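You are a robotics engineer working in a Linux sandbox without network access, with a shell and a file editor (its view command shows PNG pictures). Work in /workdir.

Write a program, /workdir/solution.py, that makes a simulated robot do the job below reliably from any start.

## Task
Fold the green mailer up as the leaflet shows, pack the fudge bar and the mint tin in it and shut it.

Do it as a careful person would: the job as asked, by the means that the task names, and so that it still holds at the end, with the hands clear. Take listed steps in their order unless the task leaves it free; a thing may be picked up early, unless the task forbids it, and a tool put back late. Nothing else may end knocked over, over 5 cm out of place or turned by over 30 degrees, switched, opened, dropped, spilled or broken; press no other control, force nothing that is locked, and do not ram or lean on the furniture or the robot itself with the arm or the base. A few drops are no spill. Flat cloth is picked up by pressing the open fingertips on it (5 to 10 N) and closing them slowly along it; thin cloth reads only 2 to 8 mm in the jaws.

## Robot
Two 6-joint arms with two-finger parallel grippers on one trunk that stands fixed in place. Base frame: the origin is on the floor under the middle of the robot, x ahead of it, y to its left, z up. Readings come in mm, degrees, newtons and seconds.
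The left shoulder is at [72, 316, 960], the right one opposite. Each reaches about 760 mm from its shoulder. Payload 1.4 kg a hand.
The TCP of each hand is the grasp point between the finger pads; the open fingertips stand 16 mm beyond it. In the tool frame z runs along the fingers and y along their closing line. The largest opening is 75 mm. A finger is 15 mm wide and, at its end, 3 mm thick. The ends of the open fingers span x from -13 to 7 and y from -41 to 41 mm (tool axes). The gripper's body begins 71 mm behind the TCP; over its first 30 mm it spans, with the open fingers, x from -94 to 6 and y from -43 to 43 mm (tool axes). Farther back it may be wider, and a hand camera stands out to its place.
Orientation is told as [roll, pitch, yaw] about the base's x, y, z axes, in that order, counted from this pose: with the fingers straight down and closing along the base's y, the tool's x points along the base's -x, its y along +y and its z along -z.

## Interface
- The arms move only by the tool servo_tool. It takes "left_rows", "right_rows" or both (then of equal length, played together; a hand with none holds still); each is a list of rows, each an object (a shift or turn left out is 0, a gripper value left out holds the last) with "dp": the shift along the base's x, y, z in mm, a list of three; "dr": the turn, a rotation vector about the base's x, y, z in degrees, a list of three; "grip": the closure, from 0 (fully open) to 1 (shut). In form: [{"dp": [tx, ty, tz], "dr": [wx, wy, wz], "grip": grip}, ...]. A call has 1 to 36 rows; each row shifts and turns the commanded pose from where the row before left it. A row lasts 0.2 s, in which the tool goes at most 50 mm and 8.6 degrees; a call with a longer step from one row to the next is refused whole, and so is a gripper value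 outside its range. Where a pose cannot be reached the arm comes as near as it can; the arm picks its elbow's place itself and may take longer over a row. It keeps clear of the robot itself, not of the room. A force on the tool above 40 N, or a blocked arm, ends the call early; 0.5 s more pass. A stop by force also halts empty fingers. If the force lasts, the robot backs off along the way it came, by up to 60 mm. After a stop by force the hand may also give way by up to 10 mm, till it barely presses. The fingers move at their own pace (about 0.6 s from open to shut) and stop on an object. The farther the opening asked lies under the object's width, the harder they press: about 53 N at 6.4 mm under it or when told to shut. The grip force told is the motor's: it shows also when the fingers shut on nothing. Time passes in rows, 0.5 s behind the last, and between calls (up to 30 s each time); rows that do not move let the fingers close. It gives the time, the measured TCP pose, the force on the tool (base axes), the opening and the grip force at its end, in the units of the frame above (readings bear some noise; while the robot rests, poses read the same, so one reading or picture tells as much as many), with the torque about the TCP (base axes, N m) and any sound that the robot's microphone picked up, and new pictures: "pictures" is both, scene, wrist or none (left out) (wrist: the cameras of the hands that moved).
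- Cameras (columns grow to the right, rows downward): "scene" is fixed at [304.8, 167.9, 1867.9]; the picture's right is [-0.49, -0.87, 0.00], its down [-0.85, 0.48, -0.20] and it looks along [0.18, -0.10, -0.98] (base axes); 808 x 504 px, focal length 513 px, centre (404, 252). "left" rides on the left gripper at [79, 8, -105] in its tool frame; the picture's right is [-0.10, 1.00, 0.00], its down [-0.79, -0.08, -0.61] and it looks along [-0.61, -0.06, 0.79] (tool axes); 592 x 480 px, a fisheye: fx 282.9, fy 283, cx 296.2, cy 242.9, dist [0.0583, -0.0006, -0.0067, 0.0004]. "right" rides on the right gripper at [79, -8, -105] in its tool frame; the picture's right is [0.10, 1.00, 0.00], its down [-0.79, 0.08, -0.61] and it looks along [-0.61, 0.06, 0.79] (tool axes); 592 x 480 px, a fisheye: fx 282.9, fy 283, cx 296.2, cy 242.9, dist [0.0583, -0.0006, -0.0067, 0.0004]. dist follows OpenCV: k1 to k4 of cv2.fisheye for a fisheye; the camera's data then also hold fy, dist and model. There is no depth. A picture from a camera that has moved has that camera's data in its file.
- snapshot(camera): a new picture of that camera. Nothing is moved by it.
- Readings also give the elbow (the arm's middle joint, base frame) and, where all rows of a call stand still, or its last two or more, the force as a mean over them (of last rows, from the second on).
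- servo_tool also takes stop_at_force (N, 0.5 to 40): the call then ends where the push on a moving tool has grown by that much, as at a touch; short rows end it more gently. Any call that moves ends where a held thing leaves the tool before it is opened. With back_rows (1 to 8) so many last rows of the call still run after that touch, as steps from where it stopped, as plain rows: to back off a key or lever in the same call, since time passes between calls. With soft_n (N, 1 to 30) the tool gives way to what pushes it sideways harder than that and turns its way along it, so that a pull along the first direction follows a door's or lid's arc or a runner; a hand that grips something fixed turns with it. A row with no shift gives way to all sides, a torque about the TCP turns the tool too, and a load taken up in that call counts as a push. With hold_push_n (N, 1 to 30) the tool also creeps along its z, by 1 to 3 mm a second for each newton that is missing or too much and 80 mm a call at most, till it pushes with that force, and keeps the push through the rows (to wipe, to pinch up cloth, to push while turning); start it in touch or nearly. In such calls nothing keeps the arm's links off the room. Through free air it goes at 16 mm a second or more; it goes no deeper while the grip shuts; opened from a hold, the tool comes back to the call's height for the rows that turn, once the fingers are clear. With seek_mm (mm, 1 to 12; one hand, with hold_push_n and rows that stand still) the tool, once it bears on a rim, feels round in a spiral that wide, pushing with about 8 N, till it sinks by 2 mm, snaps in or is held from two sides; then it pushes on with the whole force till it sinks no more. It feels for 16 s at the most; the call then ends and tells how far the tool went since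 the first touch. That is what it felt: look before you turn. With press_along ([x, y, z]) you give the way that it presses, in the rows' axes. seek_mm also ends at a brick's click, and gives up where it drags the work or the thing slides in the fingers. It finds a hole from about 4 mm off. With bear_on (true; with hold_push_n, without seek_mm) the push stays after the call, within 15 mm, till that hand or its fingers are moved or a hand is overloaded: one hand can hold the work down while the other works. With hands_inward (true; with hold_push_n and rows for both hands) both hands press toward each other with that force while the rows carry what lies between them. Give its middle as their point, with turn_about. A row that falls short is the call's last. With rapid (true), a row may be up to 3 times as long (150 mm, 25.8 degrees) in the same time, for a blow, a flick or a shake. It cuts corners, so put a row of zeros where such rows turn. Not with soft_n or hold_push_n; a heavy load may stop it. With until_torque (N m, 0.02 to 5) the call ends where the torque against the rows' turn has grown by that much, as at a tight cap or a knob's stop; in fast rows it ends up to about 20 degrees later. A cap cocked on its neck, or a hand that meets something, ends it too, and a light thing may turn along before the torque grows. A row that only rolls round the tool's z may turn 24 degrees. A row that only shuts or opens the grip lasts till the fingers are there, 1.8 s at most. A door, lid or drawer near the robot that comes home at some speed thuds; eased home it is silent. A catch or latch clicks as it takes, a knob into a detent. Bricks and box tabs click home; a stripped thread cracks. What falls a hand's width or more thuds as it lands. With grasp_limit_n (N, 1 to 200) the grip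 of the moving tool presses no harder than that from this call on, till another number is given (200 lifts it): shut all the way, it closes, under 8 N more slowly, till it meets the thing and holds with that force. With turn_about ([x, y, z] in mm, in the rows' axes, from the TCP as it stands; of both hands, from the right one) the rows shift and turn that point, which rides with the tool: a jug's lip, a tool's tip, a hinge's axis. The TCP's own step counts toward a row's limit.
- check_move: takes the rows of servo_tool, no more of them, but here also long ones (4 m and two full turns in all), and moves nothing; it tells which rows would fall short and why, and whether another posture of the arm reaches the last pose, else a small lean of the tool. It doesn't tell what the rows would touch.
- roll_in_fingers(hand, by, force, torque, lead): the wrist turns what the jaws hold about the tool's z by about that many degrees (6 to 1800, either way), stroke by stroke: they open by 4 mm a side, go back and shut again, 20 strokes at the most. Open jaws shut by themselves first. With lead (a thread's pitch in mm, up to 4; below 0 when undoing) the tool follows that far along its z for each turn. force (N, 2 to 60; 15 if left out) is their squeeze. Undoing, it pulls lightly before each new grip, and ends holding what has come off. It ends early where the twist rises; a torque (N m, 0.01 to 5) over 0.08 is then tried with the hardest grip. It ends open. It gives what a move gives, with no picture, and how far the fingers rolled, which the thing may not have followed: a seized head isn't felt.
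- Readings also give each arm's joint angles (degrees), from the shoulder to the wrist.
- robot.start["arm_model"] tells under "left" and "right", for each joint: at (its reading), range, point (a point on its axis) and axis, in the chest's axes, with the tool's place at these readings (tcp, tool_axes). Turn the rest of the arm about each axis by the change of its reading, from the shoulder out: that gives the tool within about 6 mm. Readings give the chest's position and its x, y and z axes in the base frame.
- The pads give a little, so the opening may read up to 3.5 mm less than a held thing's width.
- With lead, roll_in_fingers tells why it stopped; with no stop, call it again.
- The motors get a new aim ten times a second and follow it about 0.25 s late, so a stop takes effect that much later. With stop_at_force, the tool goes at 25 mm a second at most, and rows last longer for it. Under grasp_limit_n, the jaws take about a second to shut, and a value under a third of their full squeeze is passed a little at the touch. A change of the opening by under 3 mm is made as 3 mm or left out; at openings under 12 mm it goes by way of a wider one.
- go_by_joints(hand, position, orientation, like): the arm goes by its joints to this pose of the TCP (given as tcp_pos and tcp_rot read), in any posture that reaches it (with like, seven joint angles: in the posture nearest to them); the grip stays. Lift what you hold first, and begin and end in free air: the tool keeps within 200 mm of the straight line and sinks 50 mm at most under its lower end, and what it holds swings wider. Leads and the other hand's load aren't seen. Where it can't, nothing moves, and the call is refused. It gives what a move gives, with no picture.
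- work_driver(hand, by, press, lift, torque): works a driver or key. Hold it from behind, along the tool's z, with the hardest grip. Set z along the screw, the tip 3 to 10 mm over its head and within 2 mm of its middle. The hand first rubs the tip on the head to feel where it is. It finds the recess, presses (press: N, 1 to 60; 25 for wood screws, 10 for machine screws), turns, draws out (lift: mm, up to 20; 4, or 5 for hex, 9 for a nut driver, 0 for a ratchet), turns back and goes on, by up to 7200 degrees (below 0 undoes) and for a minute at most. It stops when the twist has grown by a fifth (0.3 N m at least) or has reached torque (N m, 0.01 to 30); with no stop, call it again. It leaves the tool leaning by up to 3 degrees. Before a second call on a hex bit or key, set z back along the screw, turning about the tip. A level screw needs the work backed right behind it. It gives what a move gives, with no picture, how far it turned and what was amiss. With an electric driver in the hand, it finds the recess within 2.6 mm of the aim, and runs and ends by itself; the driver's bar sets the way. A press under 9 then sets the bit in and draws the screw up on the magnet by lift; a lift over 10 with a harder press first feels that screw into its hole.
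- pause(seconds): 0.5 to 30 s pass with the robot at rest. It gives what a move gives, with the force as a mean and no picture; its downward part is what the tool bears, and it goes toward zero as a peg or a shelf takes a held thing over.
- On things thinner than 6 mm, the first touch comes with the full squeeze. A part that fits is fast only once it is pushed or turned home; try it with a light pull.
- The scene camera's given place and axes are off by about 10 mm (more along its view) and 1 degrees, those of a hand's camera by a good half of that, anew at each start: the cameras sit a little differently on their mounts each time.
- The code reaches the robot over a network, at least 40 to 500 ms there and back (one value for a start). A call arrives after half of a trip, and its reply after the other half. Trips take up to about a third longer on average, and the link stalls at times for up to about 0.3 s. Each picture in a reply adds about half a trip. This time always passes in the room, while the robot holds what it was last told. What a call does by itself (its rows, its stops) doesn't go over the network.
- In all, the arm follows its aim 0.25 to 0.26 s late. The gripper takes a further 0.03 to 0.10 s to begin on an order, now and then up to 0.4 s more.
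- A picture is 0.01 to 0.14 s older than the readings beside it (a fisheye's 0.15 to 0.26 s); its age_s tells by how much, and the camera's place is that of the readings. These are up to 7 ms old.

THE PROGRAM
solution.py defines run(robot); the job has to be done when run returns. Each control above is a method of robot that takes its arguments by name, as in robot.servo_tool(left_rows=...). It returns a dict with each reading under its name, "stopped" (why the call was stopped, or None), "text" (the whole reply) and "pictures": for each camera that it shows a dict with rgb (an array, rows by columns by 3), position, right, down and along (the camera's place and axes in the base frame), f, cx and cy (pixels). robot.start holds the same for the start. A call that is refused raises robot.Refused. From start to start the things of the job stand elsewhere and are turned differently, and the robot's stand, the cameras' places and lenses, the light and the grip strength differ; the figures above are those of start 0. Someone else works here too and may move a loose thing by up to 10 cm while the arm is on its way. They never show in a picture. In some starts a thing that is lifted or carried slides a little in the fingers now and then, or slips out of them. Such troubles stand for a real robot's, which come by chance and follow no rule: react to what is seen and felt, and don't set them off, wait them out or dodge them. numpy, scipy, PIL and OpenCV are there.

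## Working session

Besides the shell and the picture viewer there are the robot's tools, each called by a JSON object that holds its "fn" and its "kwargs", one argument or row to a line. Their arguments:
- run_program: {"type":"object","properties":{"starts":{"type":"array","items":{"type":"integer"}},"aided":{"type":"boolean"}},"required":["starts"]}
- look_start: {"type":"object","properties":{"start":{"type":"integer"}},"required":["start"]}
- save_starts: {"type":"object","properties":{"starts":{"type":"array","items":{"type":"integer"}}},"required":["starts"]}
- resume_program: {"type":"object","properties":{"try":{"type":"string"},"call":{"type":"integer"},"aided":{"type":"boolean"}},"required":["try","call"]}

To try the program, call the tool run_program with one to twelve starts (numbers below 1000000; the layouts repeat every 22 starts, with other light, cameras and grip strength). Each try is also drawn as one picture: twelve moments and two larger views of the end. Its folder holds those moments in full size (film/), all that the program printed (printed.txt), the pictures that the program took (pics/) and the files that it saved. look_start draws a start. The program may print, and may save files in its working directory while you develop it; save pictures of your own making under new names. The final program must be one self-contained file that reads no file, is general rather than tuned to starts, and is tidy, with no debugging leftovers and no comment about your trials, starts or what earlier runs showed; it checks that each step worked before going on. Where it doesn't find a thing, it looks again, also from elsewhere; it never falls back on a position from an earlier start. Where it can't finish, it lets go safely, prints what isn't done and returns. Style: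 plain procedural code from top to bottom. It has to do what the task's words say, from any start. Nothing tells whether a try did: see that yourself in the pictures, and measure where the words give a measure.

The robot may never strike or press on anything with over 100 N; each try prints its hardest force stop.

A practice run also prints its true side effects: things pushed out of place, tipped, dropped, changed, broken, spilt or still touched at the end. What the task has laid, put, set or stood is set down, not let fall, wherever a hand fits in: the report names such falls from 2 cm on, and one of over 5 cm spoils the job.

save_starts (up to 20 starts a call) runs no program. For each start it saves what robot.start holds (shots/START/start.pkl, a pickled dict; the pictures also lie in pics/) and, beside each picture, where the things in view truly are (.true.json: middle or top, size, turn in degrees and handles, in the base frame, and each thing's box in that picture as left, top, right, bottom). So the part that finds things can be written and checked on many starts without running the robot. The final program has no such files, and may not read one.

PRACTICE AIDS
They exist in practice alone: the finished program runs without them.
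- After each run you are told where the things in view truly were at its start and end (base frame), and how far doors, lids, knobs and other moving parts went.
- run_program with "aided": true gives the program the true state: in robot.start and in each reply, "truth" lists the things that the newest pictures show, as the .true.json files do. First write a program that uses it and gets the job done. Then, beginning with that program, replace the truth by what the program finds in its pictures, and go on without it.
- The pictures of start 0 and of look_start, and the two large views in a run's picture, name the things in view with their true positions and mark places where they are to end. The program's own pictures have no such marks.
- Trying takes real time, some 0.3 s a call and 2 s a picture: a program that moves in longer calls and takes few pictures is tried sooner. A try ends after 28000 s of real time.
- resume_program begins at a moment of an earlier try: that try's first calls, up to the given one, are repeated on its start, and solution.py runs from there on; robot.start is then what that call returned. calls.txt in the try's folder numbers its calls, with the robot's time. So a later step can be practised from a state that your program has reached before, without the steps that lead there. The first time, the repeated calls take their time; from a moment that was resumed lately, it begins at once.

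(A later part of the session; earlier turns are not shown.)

View /tmp/m.png

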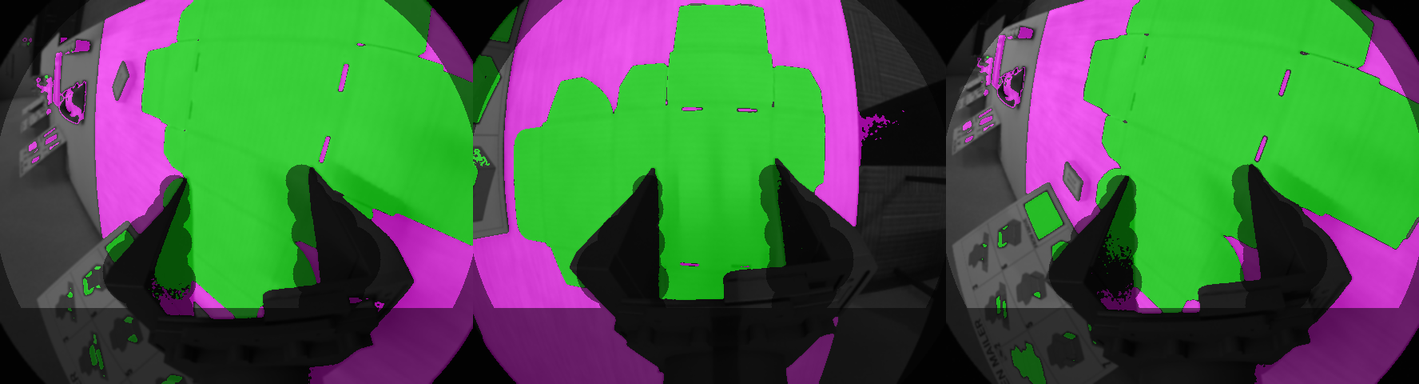

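```bash
cd /workdir; ls; ls dev dev/parts runs
```

```text
dev
pics
runs
shots
solution.py
start0
dev:
__pycache__
dry.py
guard.pkl
guard2.pkl
guardfit.py
lib0.py
mont.py
parts
shape.py
sim.py
vis.py

dev/parts:
10_head.py
20_mailer.py
30_arms.py
40_motion.py
50_vision.py
55_calib.py

runs:
002_start10
003_start10
004_start10
005_start19
006_start19
007_start12
008_start12
009_start19
010_start0
011_start0
012_start0
013_start19
014_start19
015_start10
015_start12
015_start19
016_start19
017_start12
018_start10
  tuck friction lift + plough under, over-fold back wall (keep lid set <10); grip front wall, turn to B (lid away); ears to limit; sides; pack (tilt 30, long axis along v, u=+-32); wings; tuck; close.
  natural tool: camera on robot side, flare toward lid. Code: dev/parts/*.py concatenated -> solution.py ; dev/sim.py = own mujoco model.
```

```bash
cd /workdir/dev/parts; cat 10_head.py 20_mailer.py 30_arms.py
```

```text
"""Fold the green mailer, pack the fudge bar and the mint tin in it, and shut it.

Lengths are in mm, angles in degrees.  The work frame is the robot's base frame with z = 0 on the table.
The mailer's frame lies in the middle of its floor: u to the right, v toward the lid, z up.
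A hand's pose is (position of the point between its fingertips, tool axes).
"""
from types import SimpleNamespace

import cv2
import numpy as np
from scipy.ndimage import map_coordinates
from scipy.optimize import least_squares

TABLE_HEIGHT = 740.0
HANDS = ("left", "right")
SIDE = {"left": -1, "right": 1}
OTHER = {"left": "right", "right": "left"}
JOINTS = [0, 1, 3, 4, 5, 6]
TIP = 16.0
OPEN = 75.0

rig = SimpleNamespace()
box = SimpleNamespace()


class Failed(Exception):
    """A step did not work."""


# ---------------------------------------------------------------- geometry

def vec(*values):
    return np.array(values, float)


def sin(angle):
    return np.sin(np.radians(angle))


def cos(angle):
    return np.cos(np.radians(angle))


def unit(v):
    return np.asarray(v, float) / np.linalg.norm(v)


def wrap(angle):
    return (angle + 180) % 360 - 180


def rotation(rotvec):
    return cv2.Rodrigues(np.radians(np.asarray(rotvec, float)))[0]


def rotvec(matrix):
    return np.degrees(cv2.Rodrigues(matrix)[0].ravel())


def yawed(angle):
    return rotation([0, 0, angle])


def squared_up(matrix):
    u, _, v = np.linalg.svd(matrix)
    return u @ v


def tool_axes(heading, lean=0.0, back=0.0):
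    """Fingers down, with the hand's bulge toward `heading`.  The wrist then leans away from the bulge by `back`,
    and to the right of it by `lean`."""
    return yawed(heading) @ rotation([lean, 0, 0]) @ rotation([0, -back, 0]) @ np.diag([-1.0, 1.0, -1.0])


def along_outline(corners, step):
    """Points along a closed polygon, and the direction of its edge at each."""
    points, directions = [], []
    for a, b in zip(corners, np.roll(corners, -1, axis=0)):
        count = int(np.ceil(np.linalg.norm(b - a) / step))
        points += [a + (b - a) * (i + 0.5) / count for i in range(count)]
        directions += [unit(b - a)] * count
    return np.array(points), np.array(directions)


# ---------------------------------------------------------------- the mailer's pattern

CARD = 3.0
FLOOR_U, FLOOR_V = 93.2, 56.5
EAR_U, WING_U = 90.0, 81.5
LID_V, TUCK_V = 119.5, 229.4
FRONT_EDGE, TUCK_EDGE, SIDE_EDGE = 119.7, 287.3, 225.0
WALL = 63.0


def make_panels():
    """name: parent, a point of its crease, the crease's axis, and its outline in the flat blank."""
    def panel(parent, pivot, axis, outline):
        outline = np.c_[np.array(outline, float), np.full(len(outline), CARD / 2)]
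        rim, direction = along_outline(outline, 7.0)
        grid = np.mgrid[-228:229:12, -114:290:12].reshape(2, -1).T.astype(float)
        flat = outline[:, :2].astype(np.float32)
        face = [(*p, CARD / 2) for p in grid if cv2.pointPolygonTest(flat, tuple(p), True) > 2]
        return SimpleNamespace(parent=parent, pivot=vec(*pivot, CARD / 2), axis=vec(*axis, 0), outline=outline,
                               rim=rim, direction=direction, face=np.array(face).reshape(-1, 3))

    def both_halves(half):
        return half + [(-u, v) for u, v in reversed(half)]

    panels = {
        "floor": panel(None, (0, 0), (1, 0), both_halves([(94.5, -57.8), (94.5, 57.8)])),
        "front": panel("floor", (0, -FLOOR_V), (-1, 0), both_halves([(91.3, -FRONT_EDGE), (91.3, -FLOOR_V)])),
        "back": panel("floor", (0, FLOOR_V), (1, 0), both_halves([(91.3, FLOOR_V), (91.3, 120.7)])),
        "lid": panel("back", (0, LID_V), (1, 0), both_halves([(83.5, LID_V), (83.5, 230.8)])),
        "tuck": panel("lid", (0, TUCK_V), (1, 0), both_halves(
            [(78.5, TUCK_V), (78.5, 266), (76.9, 274), (72.3, 281), (65.5, 285.6), (57.5, TUCK_EDGE)])),
    }
    ear = [(EAR_U, 60.5), (139, 60.5), (143.6, 65), (143.6, 103.5), (120, 116.4), (EAR_U, 116.4)]
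    wing = [(WING_U, 123), (93, 125), (100, 128.5), (108, 134.5), (117.5, 144.5), (137, 169.6), (137, 204.6),
            (WING_U, 222.4)]
    for side in HANDS:
        s = SIDE[side]
        for name, parent, crease, outline in (
                ("front ear", "front", EAR_U, [(u, -v) for u, v in ear]),
                ("back ear", "back", EAR_U, ear),
                ("wing", "lid", WING_U, wing),
                ("outer", "floor", FLOOR_U, [(FLOOR_U, -57.8), (157.8, -57.8), (157.8, 57.8), (FLOOR_U, 57.8)]),
                ("top", side + " outer", 156.3, [(156.3, -55), (164.5, -55), (164.5, 55), (156.3, 55)]),
                ("inner", side + " top", 163.2, [(163.2, -52.6), (SIDE_EDGE, -52.6), (SIDE_EDGE, 52.6), (163.2, 52.6)])):
            panels[f"{side} {name}"] = panel(parent, (s * crease, 0), (0, -s), [(s * u, v) for u, v in outline])
    return panels


PANELS = make_panels()


def panel_frames(place, folds):
    """For each panel, the (R, t) that takes its points in the flat blank to the work frame."""
    frames = {}
    for name, panel in PANELS.items():
        if panel.parent is None:
            frames[name] = yawed(place[2]), vec(place[0], place[1], 0)
        else:
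            axes, origin = frames[panel.parent]
            turn = rotation(panel.axis * folds[name])
            frames[name] = axes @ turn, origin + axes @ (panel.pivot - turn @ panel.pivot)
    return frames


def mailer_points(place, folds, part="face"):
    frames = panel_frames(place, folds)
    return np.vstack([getattr(PANELS[name], part) @ axes.T + origin for name, (axes, origin) in frames.items()])


def on_box(u, v, z):
    return vec(box.place[0], box.place[1], 0) + yawed(box.place[2]) @ vec(u, v, z)


# ---------------------------------------------------------------- the arms

def load_arm(hand):
    """The arm's model, with balls round its links (centre, link, radius, radius against the trunk, finger side)."""
    start = rig.robot.start
    model = start["arm_model"][hand]
    chest = vec(*start["chest position"]) - vec(0, 0, TABLE_HEIGHT)
    arm = SimpleNamespace(zero=np.array(model["at"])[JOINTS], limits=np.array(model["range"])[JOINTS],
                          points=np.array(model["point"])[JOINTS] + chest,
                          axes=np.array([unit(model["axis"][j]) for j in JOINTS]),
                          tool=squared_up(np.array(model["tool_axes"]).T), offsets=np.zeros(6), shift=np.zeros(3))
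    tcp = chest + model["tcp"]
    arm.tip = tcp + TIP * arm.tool[:, 2]
    arm.aim = arm.zero.copy()
    arm.opening = start[hand + "_width"]

    camera_y = -8 * SIDE[hand]
    in_tool = [((x, s * y, z), radius, radius + 6, s) for s in (-1, 1) for x, y, z, radius in (
        (0, 2, 8, 9), (-5, 3, -4, 11), (-3, 4, -16, 11), (-22, 4, -16, 11), (-2, 7, -32, 14), (-22, 7, -32, 14),
        (-42, 7, -32, 14), (-3, 10, -50, 16), (-25, 10, -50, 16), (-50, 10, -50, 16), (-85, 10, -50, 16))]
    in_tool += [((x, y, -75), 18, 30, 0) for x in (-85, -58, -30, -3) for y in (-35, 0, 35)]
    in_tool += [((-44, 0, z), 32, 42, 0) for z in (-100, -120, -140)] + [((-44, 0, -167), 36, 45, 0)]
    in_tool += [((-88, y, -100), 16, 25, 0) for y in (-15, 15)] + [((87, camera_y, -116), 20, 28, 0)]
    in_tool += [((x, camera_y * (x + 10) / 80, -118), 13, 18, 0) for x in range(-10, 71, 16)]
    balls = [(tcp + arm.tool @ centre, 5, *rest) for centre, *rest in in_tool]
    wrist = tcp + arm.tool @ vec(-44, 0, -167)
    _, shoulder, elbow, joint4, joint5, _ = arm.points
    forearm = unit(joint4 - elbow)
    above = np.cross(arm.axes[3], forearm)
    balls += [(wrist + (joint5 - wrist) * s, 3, 42, 48, 0) for s in (0.9, 1.6)]
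    balls += [(joint4 + arm.axes[3] * s, 2, 48, 56, 0) for s in (-10, 10)]
    balls += [(p, 2, 42, 45, 0) for p in np.linspace(elbow + 58 * above * np.sign(above[2]) + 45 * forearm, joint4, 8)]
    balls += [(p, 1, 42, 0, 0) for p in np.linspace(shoulder, elbow, 8)]
    arm.centres, arm.links, arm.radii, arm.trunk_radii, arm.fingers = (np.array(column) for column in zip(*balls))
    return arm


def link_frames(arm, joints):
    axes, origin, frames = np.eye(3), np.zeros(3), []
    for axis, point, angle in zip(arm.axes, arm.points, joints - arm.zero):
        turn = rotation(axis * angle)
        axes, origin = axes @ turn, origin + axes @ (point - turn @ point)
        frames.append((axes, origin))
    return frames


def model_pose(arm, joints):
    """Where the robot believes its hand to be at these joint readings."""
    axes, origin = link_frames(arm, joints)[-1]
    return axes @ arm.tip + origin, axes @ arm.tool


def true_pose(arm, joints):
    position, axes = model_pose(arm, joints + arm.offsets)
    return position + arm.shift, axes


def solve_joints(arm, pose, seed):
    """The joint readings near `seed` at which the hand truly stands at `pose`, or None."""
    joints = seed + arm.offsets
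    for _ in range(40):
        frames = link_frames(arm, joints)
        tip = frames[-1][0] @ arm.tip + frames[-1][1]
        error = np.r_[pose[0] - arm.shift - tip, 150 * np.radians(rotvec(pose[1] @ (frames[-1][0] @ arm.tool).T))]
        if np.abs(error).max() < 0.05:
            joints = joints - arm.offsets
            return joints if joint_margin(arm, joints) > 1 else None
        axes = np.array([f[0] @ axis for f, axis in zip(frames, arm.axes)])
        points = np.array([f[0] @ point + f[1] for f, point in zip(frames, arm.points)])
        jacobian = np.r_[np.cross(axes, tip - points).T, 150 * axes.T]
        step = np.degrees(np.linalg.solve(jacobian.T @ jacobian + 20 * np.eye(6), jacobian.T @ error))
        joints = joints + step * min(1, 20 / np.abs(step).max())
    return None


def joint_margin(arm, joints):
    return np.minimum(joints - arm.limits[:, 0], arm.limits[:, 1] - joints).min()


def posture(hand, pose):
    """The elbow-up joint readings for a pose, or None."""
    arm = rig.arms[hand]
    reach = pose[0] - arm.points[0]
    azimuth = np.degrees(np.arctan2(reach[1], reach[0]))
    roll = wrap(azimuth - np.degrees(np.arctan2(-pose[1][1, 0], -pose[1][0, 0])))
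    return solve_joints(arm, pose, vec(azimuth, 35, 80, 55, 90, np.clip(roll, -110, 110)))


def arm_balls(hand, joints, opening):
    arm = rig.arms[hand]
    frames = link_frames(arm, joints)
    centres = arm.centres + np.outer(arm.fingers * opening / 2, arm.tool[:, 1])
    axes, origins = np.array([f[0] for f in frames]), np.array([f[1] for f in frames])
    return np.einsum("nij,nj->ni", axes[arm.links], centres) + origins[arm.links]


def least_distance(a, radii_a, b, radii_b):
    squares = (a * a).sum(1)[:, None] + (b * b).sum(1) - 2 * a @ b.T
    return (np.sqrt(np.maximum(squares, 0)) - radii_a[:, None] - radii_b).min(initial=1000)


def self_clearance(hand, joints, opening, other_joints=None):
    """How far the arm keeps from the trunk's plate and from the other arm."""
    arm, other = rig.arms[hand], rig.arms[OTHER[hand]]
    balls = arm_balls(hand, joints, opening)
    outside = np.maximum(0, np.maximum(vec(-200, -500, 65) - balls, balls - vec(152, 500, 108)))
    others = arm_balls(OTHER[hand], other.aim if other_joints is None else other_joints, other.opening)
    return min((np.linalg.norm(outside, axis=1) - arm.trunk_radii).min(),
               least_distance(balls, arm.radii, others, other.radii))


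def room_clearance(hand, joints, opening, obstacles):
    """How far the arm keeps from the table and from the given points."""
    arm = rig.arms[hand]
    balls = arm_balls(hand, joints + arm.offsets, opening) + arm.shift
    return min((balls[:, 2] - arm.radii).min(), least_distance(balls, arm.radii, obstacles, 0))
```

```bash
cd /workdir/dev/parts; cat 40_motion.py 50_vision.py 55_calib.py
```

```text
# ---------------------------------------------------------------- moving

def joints_now(hand):
    return np.array(rig.reply[hand + "_joint angles"])[JOINTS]


def pose_now(hand):
    return true_pose(rig.arms[hand], joints_now(hand))


def aimed_pose(hand):
    return true_pose(rig.arms[hand], rig.arms[hand].aim)


def width_now(hand):
    return rig.reply[hand + "_width"]


def play(tracks, **options):
    """Send each hand's track, a list of (joint readings, opening), one row for each entry."""
    count = max(len(track) for track in tracks.values())
    pictures = options.pop("pictures", "none")
    heard = ""
    for first in range(0, count, 36):
        rows = {}
        for hand, track in tracks.items():
            arm = rig.arms[hand]
            rows[hand + "_rows"] = []
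            for i in range(first, min(count, first + 36)):
                joints, opening = track[min(i, len(track) - 1)]
                (p0, r0), (p1, r1) = model_pose(arm, arm.aim), model_pose(arm, joints)
                row = {"dp": (p1 - p0 - TIP * (r1[:, 2] - r0[:, 2])).tolist(), "dr": rotvec(r1 @ r0.T).tolist()}
                if opening != arm.opening:
                    row["grip"] = float(1 - opening / OPEN)
                rows[hand + "_rows"].append(row)
                arm.aim, arm.opening = joints, opening
        rig.reply = rig.robot.servo_tool(**rows, **options, pictures=pictures if first + 36 >= count else "none")
        heard += rig.reply["text"]
        if rig.reply["stopped"] or "out of reach" in rig.reply["text"]:
            for hand in tracks:
                rig.arms[hand].aim = joints_now(hand)
            raise Failed("a move was cut short: %s" % (rig.reply["stopped"] or "out of reach"))
    return heard


def straight_track(hand, waypoints, speed=80, turn=35, seed=None):
    """The track through waypoints (position, axes[, opening]) in straight lines; None if it is out of reach."""
    arm = rig.arms[hand]
    joints = arm.aim if seed is None else seed
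    (position, axes), opening, track = true_pose(arm, joints), arm.opening, []
    for target, target_axes, *target_opening in waypoints:
        shift, swing = target - position, rotvec(target_axes @ axes.T)
        steps = int(np.ceil(max(np.linalg.norm(shift) / (0.2 * speed), np.linalg.norm(swing) / (0.2 * turn), 0.5)))
        openings = np.linspace(opening, (target_opening or [opening])[0], steps + 1)
        for i in range(1, steps + 1):
            joints = solve_joints(arm, (position + shift * i / steps, rotation(swing * i / steps) @ axes), joints)
            if joints is None:
                return None
            track.append((joints, float(openings[i])))
        position, axes, opening = target, target_axes, float(openings[-1])
    return track


def move(hand, waypoints, speed=80, turn=35, hold=0.0, **options):
    """Take one hand through waypoints, and let it stay at the last for `hold` seconds."""
    track = straight_track(hand, waypoints, speed, turn)
    if track is None:
        raise Failed(f"the {hand} hand can't reach its path")
    return play({hand: track + track[-1:] * round(hold / 0.2)}, **options)


def set_opening(hand, opening, hold=0.6, **options):
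    return play({hand: [(rig.arms[hand].aim, opening)] * max(1, round(hold / 0.2))}, **options)


def joint_track(hand, stops, opening):
    """The track that goes by the joints from each of the postures to the next."""
    arm, track = rig.arms[hand], []
    for a, b in zip(stops, stops[1:]):
        poses = [model_pose(arm, joints) for joints in np.linspace(a, b, 9)]
        rows = max(max(np.linalg.norm(p1 - p0) / 42, np.linalg.norm(rotvec(r1 @ r0.T)) / 8)
                   for (p0, r0), (p1, r1) in zip(poses, poses[1:]))
        track += [(joints, opening) for joints in np.linspace(a, b, int(8 * rows) + 2)[1:]]
    return track


def obstacle_points():
    points = [mailer_points(box.place, box.folds), mailer_points(box.place, box.folds, "rim"), rig.fixtures]
    points += [item_points(name, place) for name, place in rig.items.items()]
    points = np.vstack(points)
    return points[points[:, 2] > 5]


def route(hand, goal, opening):
    """A track to the posture `goal` that keeps clear of everything, or None."""
    arm, obstacles = rig.arms[hand], obstacle_points()
    widest = {opening, arm.opening}

    def clearance(joints, widths):
        return min(min(room_clearance(hand, joints, w, obstacles), self_clearance(hand, joints, w) + 8) for w in widths)

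    def detours(joints):
        position, axes = true_pose(arm, joints)
        aside = vec(0, -SIDE[hand], 0)
        shifts = [vec(0, 0, 60), -70 * axes[:, 2], vec(0, 0, 140), 90 * aside + vec(0, 0, 50), vec(-70, 0, 70),
                  150 * aside + vec(-30, 0, 130), vec(0, 0, 230)]
        found = [solve_joints(arm, (position + shift, axes), joints) for shift in shifts]
        return [[]] + [[j] for j in found if j is not None]

    def is_clear(a, b):
        key = a.tobytes() + b.tobytes()
        if key not in checked:
            steps = int(np.abs(a - b).max() / 3) + 2
            checked[key] = all(clearance(joints, widest) >= needed for joints in np.linspace(a, b, steps + 1)[1:])
        return checked[key]

    checked = {}
    needed = min(14, clearance(arm.aim, widest) - 1, clearance(goal, widest) - 1)
    rest = [[], [posture(hand, rest_pose(hand))]]
    ways = [[arm.aim, *out, *via, *back, goal] for out in detours(arm.aim) for via in rest for back in detours(goal)]
    for way in sorted(ways, key=lambda stops: np.linalg.norm(np.diff(stops, axis=0), axis=1).sum()):
        if all(is_clear(a, b) for a, b in zip(way, way[1:])):
            return joint_track(hand, way, opening)
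    return None


def travel(hand, pose, opening, hold=0.2, **options):
    """Go through free air to a pose."""
    goal = posture(hand, pose)
    track = None if goal is None else route(hand, goal, opening)
    if track is None:
        raise Failed(f"the {hand} hand finds no way to its place")
    play({hand: track + track[-1:] * round(hold / 0.2)}, **options)


def rest_pose(hand):
    return vec(290, -330 * SIDE[hand], 190), tool_axes(0)


def rest(hand):
    if np.linalg.norm(aimed_pose(hand)[0] - rest_pose(hand)[0]) > 1:
        travel(hand, rest_pose(hand), rig.arms[hand].opening, hold=0)


# ---------------------------------------------------------------- seeing

ITEMS = {"fudge bar": vec(85, 48, 18), "mint tin": vec(76, 48, 18)}
FINGER_POINTS = np.array([[-4.0, -39.0, 0.0], [-4.0, 39.0, 0.0]])


def given_camera(picture):
    axes = squared_up(np.c_[picture["right"], picture["down"], picture["along"]])
    return np.array(picture["position"]) - vec(0, 0, TABLE_HEIGHT), axes


def hand_camera(hand, joints):
    arm = rig.arms[hand]
    position, axes = true_pose(arm, joints)
    return position + axes @ arm.camera[0], axes @ arm.camera[1]


def project(view, points):
    lens = view.lens
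    local = (points - view.camera[0]) @ view.camera[1]
    radius = np.hypot(local[..., 0], local[..., 1]) + 1e-9
    angle = np.arctan2(radius, local[..., 2])
    if "dist" in lens:
        spread = angle * np.polyval([*lens["dist"][::-1], 1], np.minimum(angle, 1.5) ** 2)
    else:
        spread = np.tan(np.minimum(angle, 1.4))
    focal = vec(lens["f"], lens.get("fy", lens["f"]))
    return local[..., :2] * (spread / radius)[..., None] * focal + vec(lens["cx"] - 0.5, lens["cy"] - 0.5)


def sample(image, pixels, order=0):
    return map_coordinates(image, [pixels[..., 1], pixels[..., 0]], order=order, cval=0)


def make_view(name, picture):
    """A picture with its camera's pose, a score for each colour (over 1 where it is that colour),
    and the pixels that no arm hides."""
    view = SimpleNamespace(name=name, lens={k: v for k, v in picture.items() if k != "rgb"},
                           joints={hand: joints_now(hand) for hand in HANDS})
    view.camera = rig.scene_camera if name == "scene" else hand_camera(name, view.joints[name])
    red, green, blue = cv2.split(cv2.GaussianBlur(picture["rgb"].astype(np.float32), (0, 0), 0.7))
    total = red + green + blue + 25
    warmth, redness = (red - blue) / total, (red - green) / total
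    like_wood = (warmth > 0.1) & (redness > 0.02) & (redness < 0.17) & (total > 200)
    wood_warmth, wood_total = (np.median(m[like_wood]) if like_wood.sum() > 500 else usual
                               for m, usual in ((warmth, 0.18), (total, 450)))
    mailer = np.minimum((2 * green - red - blue) / total / 0.11, 1.2 - redness / 0.05)
    view.colour = {
        "mailer": mailer,
        "table": np.minimum((warmth - wood_warmth + 0.18) / 0.1, np.minimum(2 - mailer, 2 - redness / 0.22)),
        "fudge bar": redness / 0.25,
        "mint tin": np.minimum((wood_warmth - warmth) / 0.08, np.minimum(2 - mailer, total / wood_total / 0.55)),
    }
    view.brightness = total / wood_total

    view.clear = np.ones(total.shape, np.uint8)
    if name != "scene":
        view.clear[:] = 0
        cv2.circle(view.clear, (round(picture["cx"]), round(picture["cy"])), 305, 1, -1)
        view.clear[385:] = 0
    for hand, arm in rig.arms.items():
        balls = arm_balls(hand, view.joints[hand] + arm.offsets, width_now(hand)) + arm.shift
        distances = np.linalg.norm(balls - view.camera[0], axis=1)
        ahead = (balls - view.camera[0]) @ view.camera[1][:, 2] > 0.3 * distances
        for pixel, radius, distance, shows in zip(project(view, balls), arm.radii, distances, ahead):
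            if shows and distance > 62 and not (hand == name and radius > 16):
                size = picture["f"] * (radius + (0 if hand == name else 6)) / distance
                cv2.circle(view.clear, tuple(pixel.round().astype(int).tolist()), int(size) + 2, 0, -1)
    return view


def take_views(*names):
    return [make_view(name, rig.robot.snapshot(camera=name)["pictures"][name]) for name in names]


def mailer_faces(place, folds):
    """Each panel as (points of its rim, the rim's directions, half its thickness as a vector)."""
    return [(PANELS[name].rim @ axes.T + origin, PANELS[name].direction @ axes.T, axes[:, 2] * CARD / 2)
            for name, (axes, origin) in panel_frames(place, folds).items()]


def make_cuboid(size):
    square = np.array([[-1, -1], [1, -1], [1, 1], [-1, 1]])
    return [along_outline(np.insert(square, axis, side, axis=1) * (size - vec(1, 1, 1)) / 2 + vec(0, 0, size[2] / 2), 6.0)
            for axis in range(3) for side in (-1, 1)]


CUBOIDS = {name: make_cuboid(size) for name, size in ITEMS.items()}


def item_faces(name, place, height=0.0):
    axes = yawed(place[2])
    return [(rim @ axes.T + vec(place[0], place[1], height), direction @ axes.T, np.zeros(3))
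            for rim, direction in CUBOIDS[name]]


def item_points(name, place):
    return np.vstack([face[0] for face in item_faces(name, place)])


def near_rims(view, faces):
    return np.vstack([rim + half * np.sign((view.camera[0] - rim[0]) @ half) for rim, _, half in faces])


def silhouette(view, faces, shrink=1):
    mask = np.zeros([(n + shrink - 1) // shrink for n in view.clear.shape], np.uint8)
    pixels = (project(view, np.vstack([face[0] for face in faces])) * 8 / shrink).round().astype(np.int32)
    for polygon in np.split(pixels, np.cumsum([len(face[0]) for face in faces])[:-1]):
        cv2.fillPoly(mask, [polygon], 1, shift=3)
    return mask


def find_edges(view, faces, colour, reach, hidden=None):
    """Match the model's outline with the edge of a colour.  Gives the rim points' numbers, the pixels found,
    the outward directions there, and how many points should have shown."""
    points = near_rims(view, faces)
    pixels = project(view, points)
    along = project(view, points + np.vstack([face[1] for face in faces])) - pixels
    lengths = np.linalg.norm(along, axis=1)
    normals = np.c_[along[:, 1], -along[:, 0]] / (lengths[:, None] + 1e-9)
    mask = silhouette(view, faces)
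    sides = [sum(sample(mask, pixels + s * d * normals) for d in (3, 5)) for s in (1, -1)]
    normals *= np.where(sides[0] > sides[1], -1, 1)[:, None]
    clear = view.clear if hidden is None else view.clear & ~hidden
    shows = (np.abs(sides[0].astype(int) - sides[1]) == 2) & (lengths > 0.12)
    shows &= (sample(clear, pixels + 4 * normals) > 0) & (sample(clear, pixels - 4 * normals) > 0)
    numbers = np.flatnonzero(shows)

    steps = np.arange(-reach - 3, reach + 3.01, 0.5)
    probes = pixels[numbers, None] + steps[:, None] * normals[numbers, None]
    score, free = sample(view.colour[colour], probes, 1), sample(clear, probes) > 0
    k = np.arange(6, len(steps) - 6)
    crossing = (score[:, k] >= 1) & (score[:, k + 1] < 1) & (score[:, k - 4] > 1.1) & (score[:, k + 6] < 0.9)
    cost = np.where(crossing & free[:, k + 6], np.abs(steps[k]), np.inf)
    rows = np.flatnonzero(np.isfinite(cost.min(axis=1)))
    best = k[cost[rows].argmin(axis=1)]
    offsets = steps[best] + 0.5 * (score[rows, best] - 1) / (score[rows, best] - score[rows, best + 1])
    found = numbers[rows]
    return found, pixels[found] + offsets[:, None] * normals[found], normals[found], len(numbers)


def edge_errors(view, faces, match):
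    numbers, pixels, normals, _ = match
    return ((project(view, near_rims(view, faces)[numbers]) - pixels) * normals).sum(axis=1)


def fit_outline(views, model, guess, spread, colour, reaches=(14, 8, 5, 3), hidden=None):
    """Adjust the numbers that `model` turns into faces till its outline lies on the colour's edges.
    Gives the numbers, and the share of the outline that was found where it should be."""
    values = np.array(guess, float)
    for reach in reaches:
        faces = model(values)
        matches = [find_edges(view, faces, colour, reach, hidden and hidden[view.name]) for view in views]

        def misfit(trial):
            faces = model(trial)
            errors = [edge_errors(view, faces, match) for view, match in zip(views, matches)]
            return np.concatenate(errors + [(trial - guess) / spread])

        result = least_squares(misfit, values, loss="cauchy", f_scale=reach / 3, x_scale=spread, max_nfev=12)
        values = result.x
    return values, (np.abs(result.fun[:-len(values)]) < 2.5).sum() / max(20, sum(match[3] for match in matches))


def greenness(view):
    """1 where a view shows the mailer's colour, -1 where it shows something else, 0 where it shows nothing."""
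    return np.where(view.colour["mailer"] > 1, 1, -1).astype(np.float32) * view.clear


def search_place(views, folds, centre, span, step):
    """The place within `span` (x, y, turn) of `centre` at which the most of the mailer falls on green."""
    points = np.vstack([mailer_points((0, 0, 0), folds)[::9], mailer_points((0, 0, 0), folds, "rim")[::9]])
    grid = np.mgrid[-span[0]:span[0] + 1:step, -span[1]:span[1] + 1:step, 0:1].reshape(3, -1).T + vec(*centre[:2], 0)
    maps = [cv2.GaussianBlur(greenness(view), (0, 0), 3) for view in views]
    best = (-np.inf, None)
    for turn in centre[2] + np.arange(-span[2], span[2] + 1, step / 2):
        placed = grid[:, None] + points @ yawed(turn).T
        scores = sum(sample(image, project(view, placed)).mean(axis=1) for view, image in zip(views, maps))
        if scores.max() > best[0]:
            best = scores.max(), vec(*grid[scores.argmax(), :2], wrap(turn))
    return best[1]


# ---------------------------------------------------------------- learning where the hands truly are

def fit_camera(view, faces):
    """Move a view's camera till the mailer's outline fits."""
    for reach in (24, 16, 10, 6, 4, 3):
        match = find_edges(view, faces, "mailer", reach)
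        position, axes = view.camera

        def misfit(change):
            view.camera = position + change[:3], rotation(change[3:]) @ axes
            return np.r_[edge_errors(view, faces, match), change * reach * vec(1, 1, 1, 5, 5, 5) / 100]

        errors = misfit(least_squares(misfit, np.zeros(6), loss="cauchy", f_scale=reach / 4, max_nfev=15).x)
    return match if (np.abs(errors[:-6]) < 2).sum() > max(60, 0.6 * match[3]) else None


def find_fingertips(views):
    """The pixels of the open fingers' ends: the tops of what is never table or mailer."""
    backdrop = np.max([np.maximum(view.colour["mailer"], view.colour["table"]) for view in views], axis=0)
    dark = cv2.resize(backdrop, None, fx=4, fy=4, interpolation=cv2.INTER_LINEAR) < 1
    dark[:4 * 150] = dark[4 * 290:] = False
    dark[:, :4 * 150] = dark[:, 4 * 450:] = False
    _, labels, stats, _ = cv2.connectedComponentsWithStats(dark.astype(np.uint8))
    tips = []
    for label in 1 + np.argsort(-stats[1:, cv2.CC_STAT_AREA])[:2]:
        rows, columns = np.nonzero(labels == label)
        top = rows < rows.min() + 12
        tips.append((vec(columns[top].mean(), rows[top].mean()) - 1.5) / 4)
    if len(tips) < 2 or not 115 < np.linalg.norm(tips[0] - tips[1]) < 200:
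        raise Failed("the fingertips don't show in the hand's camera")
    return np.array(sorted(tips, key=lambda pixel: pixel[0]))


def adjust_arms(views):
    """Fit the arms' joint offsets, their shifts, the cameras' mounts and the blank's place to views of the flat blank."""
    flat = dict.fromkeys(PANELS, 0.0)
    faces = mailer_faces(box.place, flat)
    matches = []
    for view in views:
        seen_at = search_place([view], flat, box.place, (60, 60, 15), 10)
        turn = yawed(box.place[2] - seen_at[2])
        view.camera = vec(*box.place[:2], 0) + turn @ (view.camera[0] - vec(*seen_at[:2], 0)), turn @ view.camera[1]
        matches.append(fit_camera(view, faces))
    views, matches = [v for v, m in zip(views, matches) if m], [m for m in matches if m]
    if min(sum(view.name == hand for view in views) for hand in HANDS) < 4:
        raise Failed("the hands' cameras don't see enough of the mailer")
    tips = {hand: find_fingertips([view for view in views if view.name == hand]) for hand in HANDS}
    lenses = {view.name: view.lens for view in views}
    place = box.place.copy()
    spread = np.r_[np.tile([0.7, 0.7, 0.7, 3, 3, 3, 12, 12, 12, 10, 10, 10, 0.7, 0.7, 0.7], 2), 30, 30, 5]

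    def misfit(change):
        errors = [change / spread]
        for hand, own in zip(HANDS, (change[:15], change[15:30])):
            arm = rig.arms[hand]
            arm.offsets, arm.shift = own[:6], own[6:9]
            arm.camera = arm.mount[0] + own[9:12], arm.mount[1] @ rotation(own[12:])
            in_tool = SimpleNamespace(lens=lenses[hand], camera=arm.camera)
            errors.append((project(in_tool, FINGER_POINTS) - tips[hand]).ravel())
        box.place = place + change[30:]
        faces = mailer_faces(box.place, flat)
        for view, match in zip(views, matches):
            view.camera = hand_camera(view.name, view.joints[view.name])
            errors.append(0.3 * edge_errors(view, faces, match))
        return np.concatenate(errors)

    change = least_squares(misfit, np.zeros(33), x_scale=spread, max_nfev=8).x
    change = least_squares(misfit, change, x_scale=spread, loss="soft_l1", max_nfev=10).x
    if np.median(np.abs(misfit(change)[41:])) > 0.3 * 1.6:
        raise Failed("the hands' pictures don't agree with each other")
    return views


def lookout_poses(hand, count):
    """Poses, as unlike each other as can be, from which the hand's camera looks at the flat blank."""
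    arm, obstacles, target = rig.arms[hand], obstacle_points(), on_box(0, 50, 0)
    options = []
    for heading in range(-75, 76, 25):
        for lean in (-15, 10, 30, 50):
            for back in (-20, 0, 20):
                axes = tool_axes(heading, SIDE[hand] * lean, back)
                sight = axes @ arm.mount[1] @ unit(vec(0, -0.25, 1))
                for distance in (260, 330, 400):
                    position = target - distance * sight - axes @ arm.mount[0]
                    joints = posture(hand, (position, axes)) if sight[2] < -0.5 and position[2] > 70 else None
                    if joints is not None and min(room_clearance(hand, joints, OPEN, obstacles) - 25,
                                                  self_clearance(hand, joints, OPEN)) > 15:
                        options.append((joints, (position, axes)))
                        break
    chosen = []
    while options and len(chosen) < count:
        taken = [arm.aim] + [joints for joints, _ in chosen]
        novelty = [min(np.linalg.norm((joints - other) * vec(1, 1, 1, 1, 1, 0.5)) for other in taken) for joints, _ in options]
        chosen.append(options.pop(int(np.argmax(novelty))))
    return [pose for _, pose in sorted(chosen, key=lambda option: option[0][5])]


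def get_ready(robot):
    rig.robot, rig.reply = robot, robot.start
    rig.arms = {hand: load_arm(hand) for hand in HANDS}
    for hand, arm in rig.arms.items():
        (position, axes), camera = true_pose(arm, arm.zero), given_camera(robot.start["pictures"][hand])
        arm.mount = arm.camera = (camera[0] - position) @ axes, axes.T @ camera[1]
    rig.scene_camera = given_camera(robot.start["pictures"]["scene"])
    rig.items = {}
    rig.fixtures = np.mgrid[620:621, -450:451:25, 20:321:25].reshape(3, -1).T.astype(float)
    box.folds = dict.fromkeys(PANELS, 0.0)
    box.place = vec(400, 0, 0)


def calibrate():
    """Find the flat blank, and use it as a target for both hands' cameras."""
    for hand in HANDS:
        rest(hand)
    box.place = search_place(take_views("scene", *HANDS), box.folds, vec(420, 50, 0), (220, 380, 180), 20)
    views = []
    for hand in HANDS:
        for pose in lookout_poses(hand, 8):
            travel(hand, pose, OPEN, hold=0.4)
            views += take_views(hand)
        rest(hand)
    views = adjust_arms(views)
    scene, = take_views("scene")
    if fit_camera(scene, mailer_faces(box.place, box.folds)):
        rig.scene_camera = scene.camera
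    return views
```

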